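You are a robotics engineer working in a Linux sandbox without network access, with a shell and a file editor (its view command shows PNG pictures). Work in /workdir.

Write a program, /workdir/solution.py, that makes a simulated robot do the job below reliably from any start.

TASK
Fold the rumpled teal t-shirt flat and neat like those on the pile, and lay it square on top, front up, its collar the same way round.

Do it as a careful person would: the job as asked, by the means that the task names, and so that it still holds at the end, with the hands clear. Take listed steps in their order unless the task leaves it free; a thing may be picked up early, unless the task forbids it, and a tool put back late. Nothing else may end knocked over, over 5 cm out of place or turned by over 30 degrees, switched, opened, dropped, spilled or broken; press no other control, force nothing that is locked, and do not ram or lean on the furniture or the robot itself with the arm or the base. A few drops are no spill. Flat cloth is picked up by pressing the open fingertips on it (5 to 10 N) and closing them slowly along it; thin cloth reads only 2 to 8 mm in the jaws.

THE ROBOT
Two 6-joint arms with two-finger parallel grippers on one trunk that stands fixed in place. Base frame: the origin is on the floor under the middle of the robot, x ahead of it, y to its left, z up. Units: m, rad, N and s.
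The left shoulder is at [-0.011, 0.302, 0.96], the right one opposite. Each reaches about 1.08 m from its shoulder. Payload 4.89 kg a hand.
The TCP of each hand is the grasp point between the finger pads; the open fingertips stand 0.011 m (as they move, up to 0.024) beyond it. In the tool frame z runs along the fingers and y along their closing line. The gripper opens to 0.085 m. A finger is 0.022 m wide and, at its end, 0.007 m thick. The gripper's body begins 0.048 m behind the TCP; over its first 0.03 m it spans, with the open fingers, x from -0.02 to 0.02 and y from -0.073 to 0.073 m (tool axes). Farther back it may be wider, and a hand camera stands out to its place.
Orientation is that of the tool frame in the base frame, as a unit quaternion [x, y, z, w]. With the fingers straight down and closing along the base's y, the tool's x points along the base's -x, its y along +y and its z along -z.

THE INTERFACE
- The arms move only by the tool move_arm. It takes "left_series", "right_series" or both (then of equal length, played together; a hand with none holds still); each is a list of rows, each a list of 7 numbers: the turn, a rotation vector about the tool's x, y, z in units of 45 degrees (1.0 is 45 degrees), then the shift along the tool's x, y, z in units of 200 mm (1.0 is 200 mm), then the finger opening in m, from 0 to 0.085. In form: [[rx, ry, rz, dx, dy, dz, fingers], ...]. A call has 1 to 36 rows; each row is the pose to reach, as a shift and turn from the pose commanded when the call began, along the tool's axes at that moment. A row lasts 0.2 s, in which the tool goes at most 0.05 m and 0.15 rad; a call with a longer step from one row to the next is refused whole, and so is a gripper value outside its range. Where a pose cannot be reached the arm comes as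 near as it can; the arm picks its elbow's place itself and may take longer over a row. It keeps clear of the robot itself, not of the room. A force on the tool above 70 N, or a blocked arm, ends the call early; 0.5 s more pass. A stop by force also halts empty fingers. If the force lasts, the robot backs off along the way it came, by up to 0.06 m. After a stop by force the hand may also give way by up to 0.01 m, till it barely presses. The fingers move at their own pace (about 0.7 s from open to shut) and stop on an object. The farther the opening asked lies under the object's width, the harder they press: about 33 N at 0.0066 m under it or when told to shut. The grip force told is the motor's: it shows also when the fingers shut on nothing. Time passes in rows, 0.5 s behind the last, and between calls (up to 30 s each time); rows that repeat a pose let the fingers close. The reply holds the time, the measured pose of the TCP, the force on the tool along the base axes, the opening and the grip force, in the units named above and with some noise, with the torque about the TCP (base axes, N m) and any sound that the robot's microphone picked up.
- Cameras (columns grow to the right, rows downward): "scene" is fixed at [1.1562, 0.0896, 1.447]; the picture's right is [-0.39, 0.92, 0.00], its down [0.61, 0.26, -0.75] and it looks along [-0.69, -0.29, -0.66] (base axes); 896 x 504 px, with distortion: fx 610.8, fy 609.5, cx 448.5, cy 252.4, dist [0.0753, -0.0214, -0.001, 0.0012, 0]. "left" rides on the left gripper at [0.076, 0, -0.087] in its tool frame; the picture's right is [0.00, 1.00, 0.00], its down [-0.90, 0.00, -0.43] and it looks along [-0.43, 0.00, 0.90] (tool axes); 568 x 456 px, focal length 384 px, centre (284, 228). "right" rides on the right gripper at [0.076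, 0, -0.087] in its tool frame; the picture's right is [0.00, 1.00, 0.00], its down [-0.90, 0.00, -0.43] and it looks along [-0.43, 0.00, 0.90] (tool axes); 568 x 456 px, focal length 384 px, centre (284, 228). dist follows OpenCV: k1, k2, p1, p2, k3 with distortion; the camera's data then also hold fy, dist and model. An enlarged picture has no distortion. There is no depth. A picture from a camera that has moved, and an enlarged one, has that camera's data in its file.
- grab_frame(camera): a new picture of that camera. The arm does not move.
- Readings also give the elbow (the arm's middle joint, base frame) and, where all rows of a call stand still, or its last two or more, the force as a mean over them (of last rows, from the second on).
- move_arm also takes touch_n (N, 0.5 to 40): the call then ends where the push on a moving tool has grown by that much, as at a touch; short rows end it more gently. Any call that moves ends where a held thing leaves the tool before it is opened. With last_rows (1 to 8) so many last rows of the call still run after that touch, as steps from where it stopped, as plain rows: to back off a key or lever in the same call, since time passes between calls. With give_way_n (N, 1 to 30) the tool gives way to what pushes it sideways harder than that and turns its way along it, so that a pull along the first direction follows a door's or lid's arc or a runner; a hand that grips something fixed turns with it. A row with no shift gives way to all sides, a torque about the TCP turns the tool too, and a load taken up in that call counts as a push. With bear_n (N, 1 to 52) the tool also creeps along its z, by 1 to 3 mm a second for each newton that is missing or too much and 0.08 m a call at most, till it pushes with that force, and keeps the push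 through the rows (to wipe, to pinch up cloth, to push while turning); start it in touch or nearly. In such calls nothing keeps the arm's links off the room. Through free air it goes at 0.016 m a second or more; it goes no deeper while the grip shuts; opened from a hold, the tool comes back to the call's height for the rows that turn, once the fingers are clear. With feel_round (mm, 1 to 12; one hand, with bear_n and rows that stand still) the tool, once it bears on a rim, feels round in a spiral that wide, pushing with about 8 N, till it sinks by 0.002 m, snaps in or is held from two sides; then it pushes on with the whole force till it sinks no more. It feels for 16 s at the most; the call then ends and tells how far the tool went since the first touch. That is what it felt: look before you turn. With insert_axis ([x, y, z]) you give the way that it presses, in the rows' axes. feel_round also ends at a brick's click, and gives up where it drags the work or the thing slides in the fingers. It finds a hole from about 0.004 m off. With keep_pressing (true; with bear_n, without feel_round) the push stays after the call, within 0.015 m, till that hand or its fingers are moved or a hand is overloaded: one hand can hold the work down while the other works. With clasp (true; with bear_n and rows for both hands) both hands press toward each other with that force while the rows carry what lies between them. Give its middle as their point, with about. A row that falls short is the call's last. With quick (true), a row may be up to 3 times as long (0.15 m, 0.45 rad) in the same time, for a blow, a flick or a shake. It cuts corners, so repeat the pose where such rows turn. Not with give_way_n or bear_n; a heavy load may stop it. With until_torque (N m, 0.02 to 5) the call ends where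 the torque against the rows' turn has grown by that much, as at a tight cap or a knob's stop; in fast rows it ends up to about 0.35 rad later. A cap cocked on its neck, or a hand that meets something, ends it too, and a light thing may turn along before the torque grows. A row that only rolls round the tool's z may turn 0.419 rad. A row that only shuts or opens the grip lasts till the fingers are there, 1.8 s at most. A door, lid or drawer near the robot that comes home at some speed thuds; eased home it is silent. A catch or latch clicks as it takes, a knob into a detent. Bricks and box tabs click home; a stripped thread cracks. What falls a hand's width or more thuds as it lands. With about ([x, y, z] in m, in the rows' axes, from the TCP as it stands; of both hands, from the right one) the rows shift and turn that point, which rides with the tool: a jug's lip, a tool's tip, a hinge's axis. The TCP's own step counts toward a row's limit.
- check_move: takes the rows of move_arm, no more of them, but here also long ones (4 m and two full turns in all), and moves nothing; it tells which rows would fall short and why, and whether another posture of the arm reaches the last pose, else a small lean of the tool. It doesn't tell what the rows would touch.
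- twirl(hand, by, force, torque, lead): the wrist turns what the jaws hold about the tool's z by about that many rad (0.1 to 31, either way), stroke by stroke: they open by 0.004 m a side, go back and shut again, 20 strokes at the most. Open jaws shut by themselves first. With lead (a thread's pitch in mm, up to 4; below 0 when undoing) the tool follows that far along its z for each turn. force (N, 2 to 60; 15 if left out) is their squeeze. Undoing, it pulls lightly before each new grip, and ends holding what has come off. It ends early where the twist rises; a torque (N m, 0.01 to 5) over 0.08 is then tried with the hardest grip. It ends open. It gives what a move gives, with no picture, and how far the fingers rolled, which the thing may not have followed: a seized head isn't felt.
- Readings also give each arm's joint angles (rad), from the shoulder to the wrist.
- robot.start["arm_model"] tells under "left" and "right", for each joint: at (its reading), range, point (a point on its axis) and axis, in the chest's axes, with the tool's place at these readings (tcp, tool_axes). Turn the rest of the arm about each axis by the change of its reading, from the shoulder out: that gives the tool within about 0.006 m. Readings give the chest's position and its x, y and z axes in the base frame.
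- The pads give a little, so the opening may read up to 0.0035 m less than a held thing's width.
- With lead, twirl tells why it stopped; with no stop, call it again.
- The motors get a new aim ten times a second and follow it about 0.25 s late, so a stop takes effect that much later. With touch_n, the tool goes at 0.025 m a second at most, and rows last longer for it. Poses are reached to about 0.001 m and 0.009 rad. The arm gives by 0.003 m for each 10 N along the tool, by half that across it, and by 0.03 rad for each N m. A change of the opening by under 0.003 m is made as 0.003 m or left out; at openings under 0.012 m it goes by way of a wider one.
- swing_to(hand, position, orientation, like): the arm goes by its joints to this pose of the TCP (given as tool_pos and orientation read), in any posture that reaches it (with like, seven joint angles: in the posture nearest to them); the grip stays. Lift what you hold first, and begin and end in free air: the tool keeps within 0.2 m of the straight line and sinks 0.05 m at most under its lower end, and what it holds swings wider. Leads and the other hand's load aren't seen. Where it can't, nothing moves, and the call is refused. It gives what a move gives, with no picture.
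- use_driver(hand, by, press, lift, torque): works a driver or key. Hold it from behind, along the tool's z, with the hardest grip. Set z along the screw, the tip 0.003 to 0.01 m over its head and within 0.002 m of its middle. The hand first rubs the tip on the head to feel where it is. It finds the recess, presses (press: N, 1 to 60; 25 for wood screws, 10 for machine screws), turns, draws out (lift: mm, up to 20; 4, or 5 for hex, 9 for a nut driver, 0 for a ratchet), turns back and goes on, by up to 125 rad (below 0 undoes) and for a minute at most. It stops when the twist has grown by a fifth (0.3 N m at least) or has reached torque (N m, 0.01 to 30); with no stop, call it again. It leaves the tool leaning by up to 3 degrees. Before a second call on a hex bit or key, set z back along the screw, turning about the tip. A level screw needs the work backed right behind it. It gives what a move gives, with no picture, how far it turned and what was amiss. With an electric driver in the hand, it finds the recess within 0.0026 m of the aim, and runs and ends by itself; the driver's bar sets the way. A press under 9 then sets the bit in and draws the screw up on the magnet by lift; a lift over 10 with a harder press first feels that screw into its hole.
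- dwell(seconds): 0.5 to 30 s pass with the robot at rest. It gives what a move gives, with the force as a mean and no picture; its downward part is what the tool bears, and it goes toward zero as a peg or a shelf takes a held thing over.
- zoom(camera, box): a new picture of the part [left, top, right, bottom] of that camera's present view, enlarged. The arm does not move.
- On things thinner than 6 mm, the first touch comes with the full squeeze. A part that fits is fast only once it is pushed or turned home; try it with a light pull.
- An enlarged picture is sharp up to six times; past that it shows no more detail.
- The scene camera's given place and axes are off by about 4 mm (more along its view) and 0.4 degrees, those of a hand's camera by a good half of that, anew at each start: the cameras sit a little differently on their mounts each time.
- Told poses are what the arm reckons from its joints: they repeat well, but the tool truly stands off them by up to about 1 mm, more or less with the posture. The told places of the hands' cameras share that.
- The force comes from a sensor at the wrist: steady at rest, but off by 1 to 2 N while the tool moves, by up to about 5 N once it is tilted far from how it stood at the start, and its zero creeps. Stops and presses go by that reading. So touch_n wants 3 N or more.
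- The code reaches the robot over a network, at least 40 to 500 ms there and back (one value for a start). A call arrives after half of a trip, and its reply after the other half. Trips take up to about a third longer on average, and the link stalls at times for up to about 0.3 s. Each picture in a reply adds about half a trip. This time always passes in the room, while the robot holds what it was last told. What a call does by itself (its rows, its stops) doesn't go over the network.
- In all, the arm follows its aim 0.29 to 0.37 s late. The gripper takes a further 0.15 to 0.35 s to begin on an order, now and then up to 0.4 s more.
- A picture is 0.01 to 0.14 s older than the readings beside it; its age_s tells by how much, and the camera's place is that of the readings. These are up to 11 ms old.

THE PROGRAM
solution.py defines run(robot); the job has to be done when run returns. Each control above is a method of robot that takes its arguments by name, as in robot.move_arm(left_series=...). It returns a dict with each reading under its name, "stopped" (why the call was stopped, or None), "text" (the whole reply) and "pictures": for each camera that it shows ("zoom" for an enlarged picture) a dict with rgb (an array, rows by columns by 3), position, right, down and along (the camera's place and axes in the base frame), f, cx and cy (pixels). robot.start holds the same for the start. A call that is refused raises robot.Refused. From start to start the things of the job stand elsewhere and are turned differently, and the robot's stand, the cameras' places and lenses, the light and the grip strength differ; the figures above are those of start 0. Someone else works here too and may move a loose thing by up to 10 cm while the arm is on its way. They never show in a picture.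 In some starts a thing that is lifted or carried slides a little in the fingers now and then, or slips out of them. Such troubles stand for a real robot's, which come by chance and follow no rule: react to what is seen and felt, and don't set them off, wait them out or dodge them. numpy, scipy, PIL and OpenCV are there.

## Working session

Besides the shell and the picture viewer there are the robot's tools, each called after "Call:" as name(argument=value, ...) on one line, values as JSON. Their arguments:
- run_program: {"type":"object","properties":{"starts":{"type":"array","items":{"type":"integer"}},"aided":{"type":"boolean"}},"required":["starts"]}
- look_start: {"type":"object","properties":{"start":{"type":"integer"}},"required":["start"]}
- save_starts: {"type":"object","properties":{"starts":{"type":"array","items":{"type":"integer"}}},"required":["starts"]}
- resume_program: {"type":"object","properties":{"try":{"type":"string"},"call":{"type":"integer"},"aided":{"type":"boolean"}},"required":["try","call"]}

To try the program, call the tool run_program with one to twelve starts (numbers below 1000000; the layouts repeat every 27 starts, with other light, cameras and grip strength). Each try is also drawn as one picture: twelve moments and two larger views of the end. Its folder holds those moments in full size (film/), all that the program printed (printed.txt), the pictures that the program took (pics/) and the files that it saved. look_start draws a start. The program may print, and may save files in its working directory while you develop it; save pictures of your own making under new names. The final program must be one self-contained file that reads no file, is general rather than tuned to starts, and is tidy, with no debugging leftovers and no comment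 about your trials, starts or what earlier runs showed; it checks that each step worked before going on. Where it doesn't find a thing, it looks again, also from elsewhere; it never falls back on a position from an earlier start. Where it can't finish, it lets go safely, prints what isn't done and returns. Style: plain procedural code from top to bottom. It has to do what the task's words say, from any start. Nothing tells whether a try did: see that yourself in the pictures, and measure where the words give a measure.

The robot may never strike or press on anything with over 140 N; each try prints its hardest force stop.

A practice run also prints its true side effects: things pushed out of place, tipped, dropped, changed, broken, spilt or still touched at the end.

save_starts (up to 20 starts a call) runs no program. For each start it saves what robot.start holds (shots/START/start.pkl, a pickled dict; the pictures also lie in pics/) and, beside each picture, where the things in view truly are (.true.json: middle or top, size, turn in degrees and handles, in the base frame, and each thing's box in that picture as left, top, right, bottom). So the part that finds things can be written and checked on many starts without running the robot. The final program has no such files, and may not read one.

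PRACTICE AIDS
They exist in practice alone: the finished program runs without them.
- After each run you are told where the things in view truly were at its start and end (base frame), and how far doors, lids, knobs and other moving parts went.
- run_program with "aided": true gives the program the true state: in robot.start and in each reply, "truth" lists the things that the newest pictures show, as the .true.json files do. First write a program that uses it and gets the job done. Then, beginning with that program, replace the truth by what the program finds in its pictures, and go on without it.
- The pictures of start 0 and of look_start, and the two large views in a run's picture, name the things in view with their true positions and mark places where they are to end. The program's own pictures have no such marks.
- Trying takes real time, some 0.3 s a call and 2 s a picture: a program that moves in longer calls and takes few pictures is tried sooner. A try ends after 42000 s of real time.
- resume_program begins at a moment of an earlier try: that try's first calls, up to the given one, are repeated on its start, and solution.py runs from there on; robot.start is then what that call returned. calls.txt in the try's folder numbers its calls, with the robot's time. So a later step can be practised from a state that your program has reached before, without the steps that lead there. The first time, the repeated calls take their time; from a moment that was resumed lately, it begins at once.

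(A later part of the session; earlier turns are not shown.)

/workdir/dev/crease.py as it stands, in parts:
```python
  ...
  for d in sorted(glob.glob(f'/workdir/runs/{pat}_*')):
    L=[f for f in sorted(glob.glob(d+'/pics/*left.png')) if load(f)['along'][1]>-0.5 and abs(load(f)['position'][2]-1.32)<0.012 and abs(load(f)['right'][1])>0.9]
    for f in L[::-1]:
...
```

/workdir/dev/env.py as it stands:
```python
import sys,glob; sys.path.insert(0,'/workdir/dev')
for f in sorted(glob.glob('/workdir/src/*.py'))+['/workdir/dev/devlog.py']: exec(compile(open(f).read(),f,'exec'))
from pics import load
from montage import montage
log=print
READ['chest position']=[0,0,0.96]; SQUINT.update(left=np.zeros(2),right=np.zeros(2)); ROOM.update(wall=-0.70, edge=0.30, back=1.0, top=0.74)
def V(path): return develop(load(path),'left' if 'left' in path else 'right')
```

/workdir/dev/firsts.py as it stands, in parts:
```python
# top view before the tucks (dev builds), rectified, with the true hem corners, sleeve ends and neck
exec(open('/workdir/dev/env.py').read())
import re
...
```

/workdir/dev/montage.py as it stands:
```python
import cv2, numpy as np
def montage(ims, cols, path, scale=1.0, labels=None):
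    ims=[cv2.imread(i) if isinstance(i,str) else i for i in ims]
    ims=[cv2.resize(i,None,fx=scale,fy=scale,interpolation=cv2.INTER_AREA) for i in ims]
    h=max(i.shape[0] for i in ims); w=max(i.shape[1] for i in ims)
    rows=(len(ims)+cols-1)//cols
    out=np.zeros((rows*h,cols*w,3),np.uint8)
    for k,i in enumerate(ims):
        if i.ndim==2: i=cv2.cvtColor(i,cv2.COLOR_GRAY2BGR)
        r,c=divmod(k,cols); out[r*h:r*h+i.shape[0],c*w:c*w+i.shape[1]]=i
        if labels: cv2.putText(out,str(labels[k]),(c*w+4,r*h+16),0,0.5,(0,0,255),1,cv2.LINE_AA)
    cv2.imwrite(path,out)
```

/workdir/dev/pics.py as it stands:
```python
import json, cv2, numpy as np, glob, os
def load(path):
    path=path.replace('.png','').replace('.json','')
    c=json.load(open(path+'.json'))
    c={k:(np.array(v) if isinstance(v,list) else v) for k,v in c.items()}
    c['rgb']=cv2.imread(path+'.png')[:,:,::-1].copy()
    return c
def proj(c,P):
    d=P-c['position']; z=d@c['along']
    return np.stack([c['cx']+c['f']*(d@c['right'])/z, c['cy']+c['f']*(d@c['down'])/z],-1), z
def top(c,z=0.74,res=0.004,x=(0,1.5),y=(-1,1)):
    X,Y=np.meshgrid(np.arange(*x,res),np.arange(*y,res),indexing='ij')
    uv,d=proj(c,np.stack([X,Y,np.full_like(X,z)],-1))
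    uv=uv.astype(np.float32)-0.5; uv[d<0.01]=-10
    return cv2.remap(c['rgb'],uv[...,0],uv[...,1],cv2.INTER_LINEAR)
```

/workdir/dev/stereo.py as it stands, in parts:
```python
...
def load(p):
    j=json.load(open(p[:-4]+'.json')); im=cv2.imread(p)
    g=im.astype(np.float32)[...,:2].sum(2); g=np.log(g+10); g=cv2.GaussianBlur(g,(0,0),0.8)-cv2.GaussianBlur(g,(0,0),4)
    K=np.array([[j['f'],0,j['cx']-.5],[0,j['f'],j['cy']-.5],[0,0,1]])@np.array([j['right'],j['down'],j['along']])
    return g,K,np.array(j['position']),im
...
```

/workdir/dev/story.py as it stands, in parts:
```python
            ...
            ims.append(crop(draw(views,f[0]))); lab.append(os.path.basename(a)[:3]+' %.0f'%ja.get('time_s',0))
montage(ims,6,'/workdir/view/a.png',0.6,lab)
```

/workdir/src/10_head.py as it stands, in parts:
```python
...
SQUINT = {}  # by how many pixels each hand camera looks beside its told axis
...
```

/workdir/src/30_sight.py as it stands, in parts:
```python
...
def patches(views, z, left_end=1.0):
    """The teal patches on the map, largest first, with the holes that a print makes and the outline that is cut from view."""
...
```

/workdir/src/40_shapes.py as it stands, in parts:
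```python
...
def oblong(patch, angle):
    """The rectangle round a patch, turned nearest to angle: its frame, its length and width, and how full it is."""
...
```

```bash
cd /workdir && cat > /tmp/m247.py <<'E'
exec(open('/workdir/dev/env.py').read())
def log(*a): pass
ims=[];lab=[]
d=sys.argv[1]
SQUINT['left']=np.zeros(2)
L=[f for f in sorted(glob.glob(d+'/pics/*left.png')) if load(f)['along'][1]>-0.5 and abs(load(f)['position'][2]-1.32)<0.012 and abs(load(f)['right'][1])>0.9]
for f in L:
    v=V(f)
    for z in (0.775,0.785):
        c=[p for p in patches([v],z) if p['area']>0.04]
        if not c: continue
        p=min(c,key=lambda p:abs(p['middle'][1]-v['eye'][1]))
        fr,size,_=oblong(p,0)
        o=p['outline']
        print(f.split('/')[-1],z,'mid',np.round(fr[0],3),'turn %.1f'%np.degrees(fr[1]),'size',size.round(3),'x',o[:,0].min().round(3),o[:,0].max().round(3),'y',o[:,1].min().round(3),o[:,1].max().round(3))
    ims.append(cv2.imread(f)); lab.append(f.split('/')[-1])
montage(ims,5,'/workdir/view/a.png',0.6,lab)
E
python3 /tmp/m247.py runs/056_start247
```

```text
024_left.png 0.775 mid [0.613 0.484] turn 0.4 size [0.352 0.276] x 0.438 0.788 y 0.346 0.622
024_left.png 0.785 mid [0.612 0.483] turn 0.5 size [0.346 0.27 ] x 0.44 0.784 y 0.348 0.618
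092_left.png 0.775 mid [0.611 0.483] turn 0.8 size [0.35  0.277] x 0.438 0.786 y 0.346 0.622
092_left.png 0.785 mid [0.612 0.483] turn 0.5 size [0.346 0.271] x 0.44 0.784 y 0.348 0.618
097_left.png 0.775 mid [0.615 0.383] turn 1.9 size [0.351 0.277] x 0.44 0.792 y 0.242 0.524
097_left.png 0.785 mid [0.614 0.384] turn 1.8 size [0.345 0.272] x 0.442 0.788 y 0.246 0.522
113_left.png 0.775 mid [0.623 0.387] turn 0.0 size [0.38  0.316] x 0.434 0.812 y 0.23 0.544
113_left.png 0.785 mid [0.623 0.387] turn 0.0 size [0.372 0.312] x 0.438 0.808 y 0.232 0.542
120_left.png 0.775 mid [0.625 0.384] turn 3.0 size [0.386 0.291] x 0.434 0.818 y 0.238 0.534
120_left.png 0.785 mid [0.623 0.385] turn 2.5 size [0.376 0.287] x 0.436 0.814 y 0.24 0.53
125_left.png 0.775 mid [0.628 0.486] turn 0.0 size [0.382 0.294] x 0.438 0.818 y 0.34 0.632
125_left.png 0.785 mid [0.627 0.485] turn 1.6 size [0.379 0.287] x 0.44 0.814 y 0.342 0.63
137_left.png 0.775 mid [0.627 0.486] turn 0.0 size [0.384 0.294] x 0.436 0.818 y 0.34 0.632
137_left.png 0.785 mid [0.627 0.485] turn 1.3 size [0.379 0.287] x 0.44 0.814 y 0.342 0.63
156_left.png 0.775 mid [ 0.554 -0.207] turn 0.0 size [0.23 0.56] x 0.44 0.668 y -0.486 0.072
156_left.png 0.785 mid [ 0.552 -0.204] turn 0.6 size [0.226 0.552] x 0.44 0.666 y -0.478 0.07
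179_left.png 0.775 mid [ 0.557 -0.23 ] turn -2.9 size [0.201 0.493] x 0.46 0.662 y -0.48 0.018
179_left.png 0.785 mid [ 0.557 -0.228] turn -2.8 size [0.196 0.486] x 0.46 0.66 y -0.474 0.016
244_left.png 0.775 mid [0.617 0.482] turn 1.6 size [0.351 0.276] x 0.444 0.794 y 0.348 0.622
244_left.png 0.785 mid [0.617 0.482] turn 1.5 size [0.344 0.272] x 0.446 0.79 y 0.35 0.62
248_left.png 0.775 mid [0.624 0.388] turn 3.3 size [0.35  0.277] x 0.45 0.802 y 0.248 0.532
248_left.png 0.785 mid [0.624 0.389] turn 3.4 size [0.344 0.271] x 0.452 0.798 y 0.25 0.53
262_left.png 0.775 mid [0.625 0.39 ] turn 1.5 size [0.372 0.309] x 0.438 0.812 y 0.24 0.546
262_left.png 0.785 mid [0.625 0.388] turn 2.4 size [0.365 0.305] x 0.44 0.808 y 0.242 0.544
266_left.png 0.775 mid [0.625 0.39 ] turn 3.6 size [0.372 0.302] x 0.438 0.812 y 0.244 0.548
266_left.png 0.785 mid [0.623 0.392] turn 2.3 size [0.365 0.299] x 0.442 0.808 y 0.246 0.544
270_left.png 0.775 mid [0.625 0.39 ] turn 4.4 size [0.373 0.301] x 0.438 0.81 y 0.244 0.548
270_left.png 0.785 mid [0.624 0.391] turn 3.6 size [0.365 0.295] x 0.442 0.806 y 0.248 0.544
275_left.png 0.775 mid [0.626 0.393] turn 2.8 size [0.373 0.299] x 0.438 0.812 y 0.246 0.548
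275_left.png 0.785 mid [0.625 0.392] turn 3.6 size [0.367 0.293] x 0.442 0.808 y 0.248 0.544
279_left.png 0.775 mid [0.624 0.485] turn 3.5 size [0.374 0.299] x 0.438 0.808 y 0.34 0.64
279_left.png 0.785 mid [0.622 0.49 ] turn 0.8 size [0.363 0.296] x 0.442 0.804 y 0.344 0.638
290_left.png 0.775 mid [0.624 0.485] turn 3.6 size [0.374 0.298] x 0.438 0.808 y 0.34 0.64
290_left.png 0.785 mid [0.622 0.488] turn 1.1 size [0.364 0.295] x 0.44 0.804 y 0.342 0.636
308_left.png 0.775 mid [ 0.582 -0.248] turn 5.3 size [0.223 0.47 ] x 0.454 0.682 y -0.478 -0.016
308_left.png 0.785 mid [ 0.58  -0.243] turn 5.4 size [0.219 0.462] x 0.454 0.678 y -0.47 -0.016
328_left.png 0.775 mid [ 0.534 -0.242] turn -0.9 size [0.208 0.472] x 0.432 0.638 y -0.478 -0.006
328_left.png 0.785 mid [ 0.534 -0.238] turn -0.4 size [0.202 0.465] x 0.434 0.634 y -0.47 -0.006
390_left.png 0.775 mid [0.623 0.484] turn 2.5 size [0.35  0.276] x 0.45 0.8 y 0.346 0.626
390_left.png 0.785 mid [0.623 0.486] turn 1.3 size [0.345 0.271] x 0.452 0.796 y 0.35 0.622
394_left.png 0.775 mid [0.625 0.39 ] turn 2.3 size [0.35  0.276] x 0.452 0.802 y 0.25 0.53
394_left.png 0.785 mid [0.626 0.391] turn 1.8 size [0.346 0.271] x 0.454 0.8 y 0.254 0.528
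407_left.png 0.775 mid [0.633 0.389] turn 0.0 size [0.384 0.316] x 0.442 0.824 y 0.232 0.546
407_left.png 0.785 mid [0.632 0.39 ] turn 0.0 size [0.378 0.31 ] x 0.444 0.82 y 0.236 0.544
413_left.png 0.775 mid [0.634 0.388] turn 1.1 size [0.385 0.299] x 0.442 0.824 y 0.24 0.538
413_left.png 0.785 mid [0.632 0.388] turn 1.2 size [0.377 0.295] x 0.444 0.818 y 0.242 0.536
417_left.png 0.775 mid [0.632 0.39 ] turn 0.0 size [0.382 0.298] x 0.442 0.822 y 0.242 0.538
417_left.png 0.785 mid [0.63  0.391] turn -0.7 size [0.376 0.294] x 0.444 0.818 y 0.244 0.536
422_left.png 0.775 mid [0.632 0.39 ] turn 0.0 size [0.382 0.298] x 0.442 0.822 y 0.242 0.538
422_left.png 0.785 mid [0.632 0.391] turn 0.0 size [0.374 0.292] x 0.446 0.818 y 0.246 0.536
426_left.png 0.775 mid [0.629 0.486] turn 0.0 size [0.384 0.298] x 0.438 0.82 y 0.338 0.634
426_left.png 0.785 mid [0.629 0.485] turn 0.9 size [0.377 0.293] x 0.442 0.816 y 0.34 0.632
```

View /workdir/view/a.png

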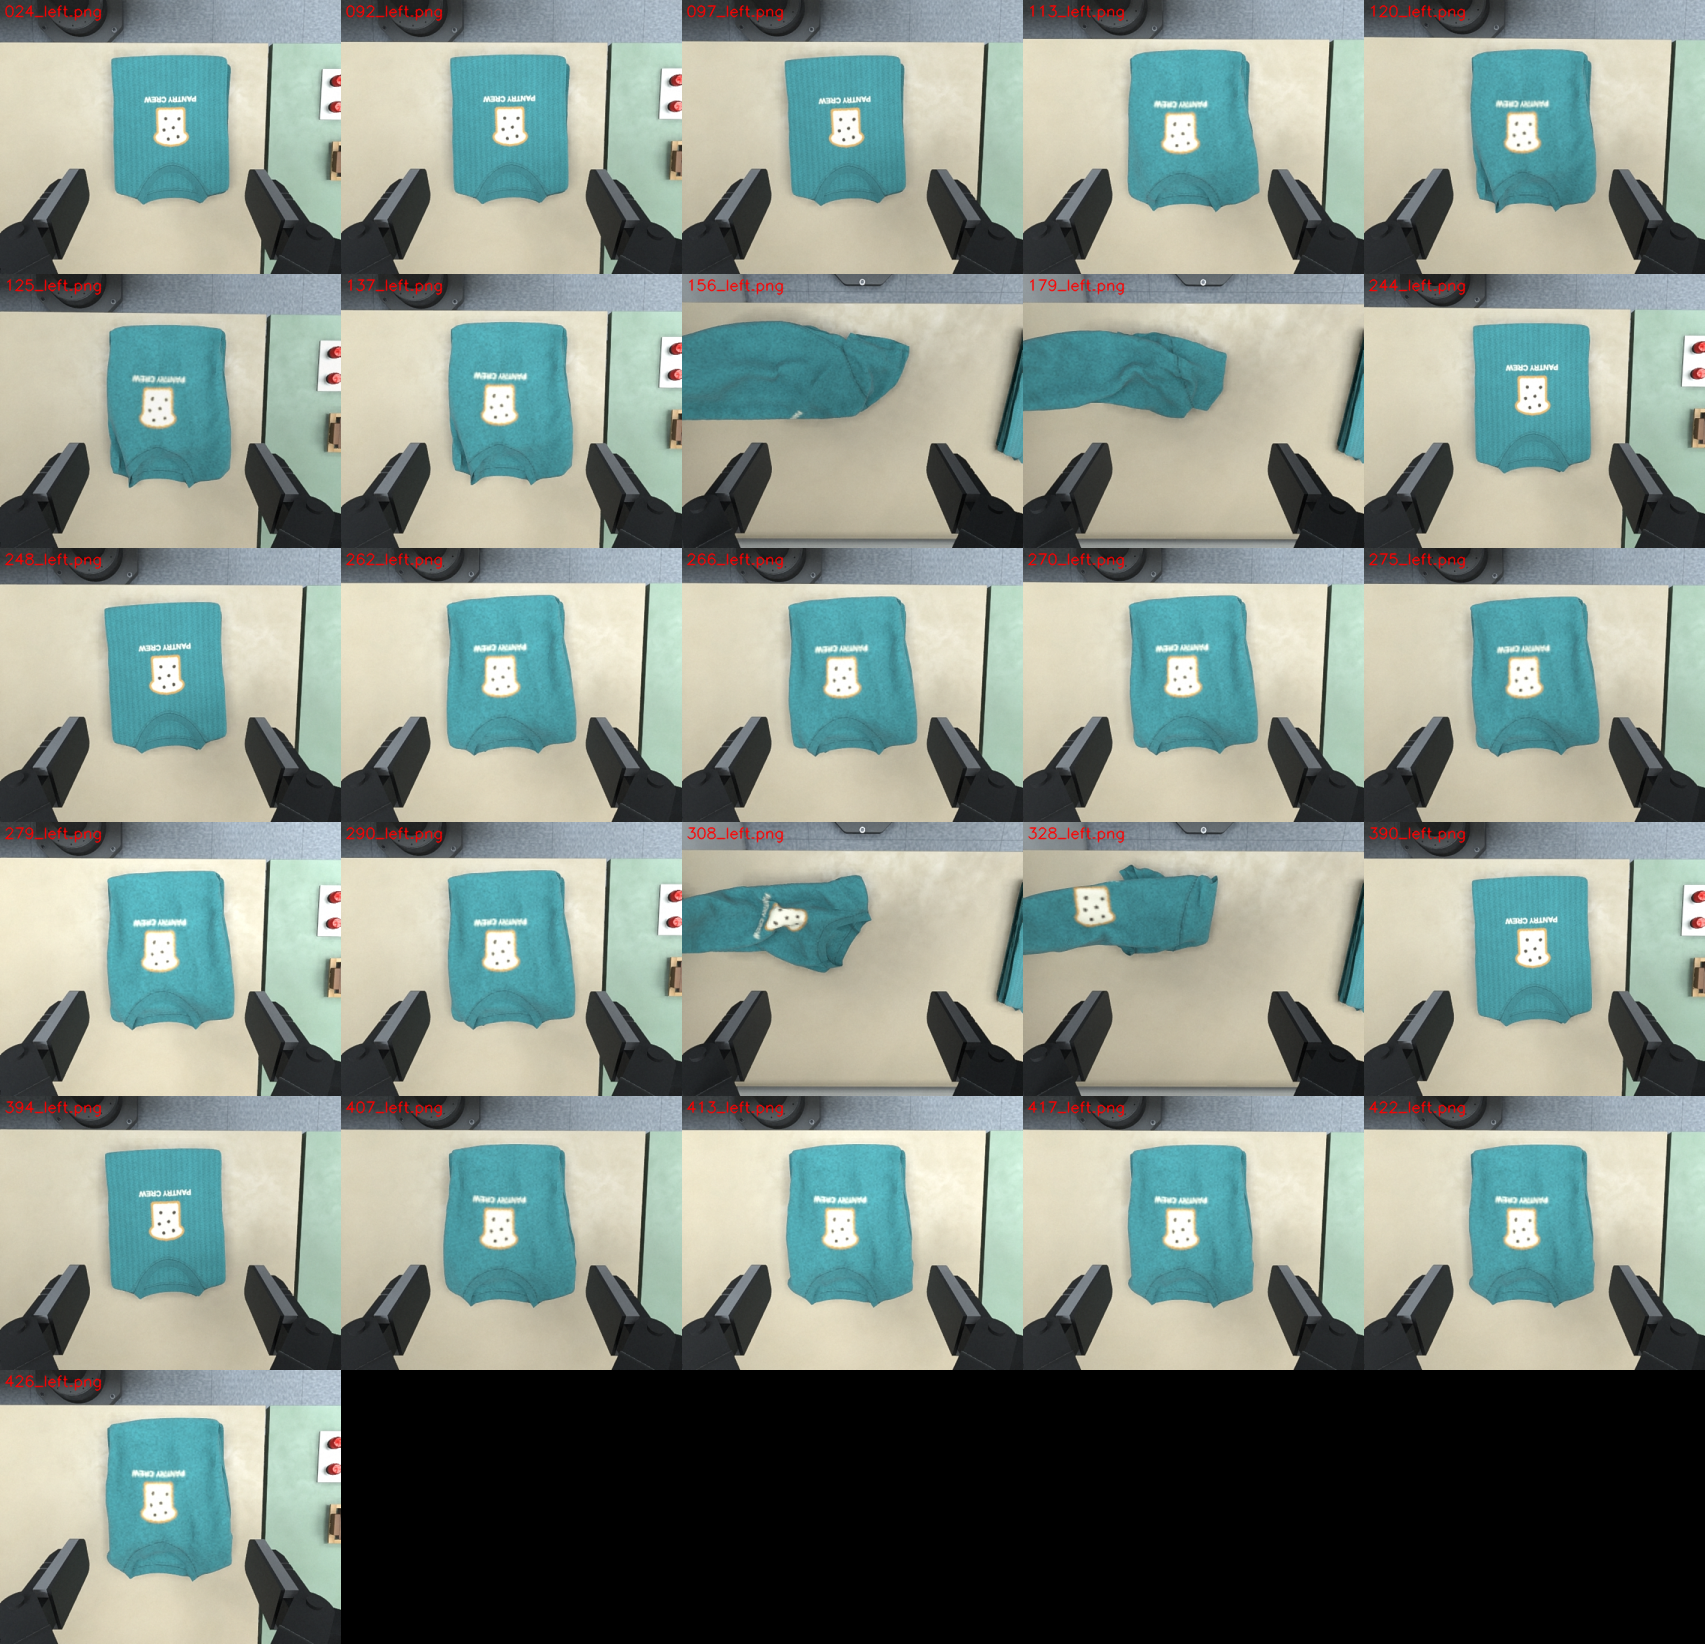

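```bash
cd /workdir && cmp solution.py runs/056_start251/solution.py && cmp solution.py runs/055_start228/solution.py && echo "final file is the tested one"; python3 -m py_compile solution.py && echo compiles; cat runs/05[56]_*/printed.txt | sort | uniq -c
```

```text
final file is the tested one
compiles
      3 Folding it again: the collar is not in the middle
      2 Folding it again: the shirt does not lie like those under it
      1 Folding it again: the shirt stands out over the pile
     24 The shirt lies folded on the pile.
```

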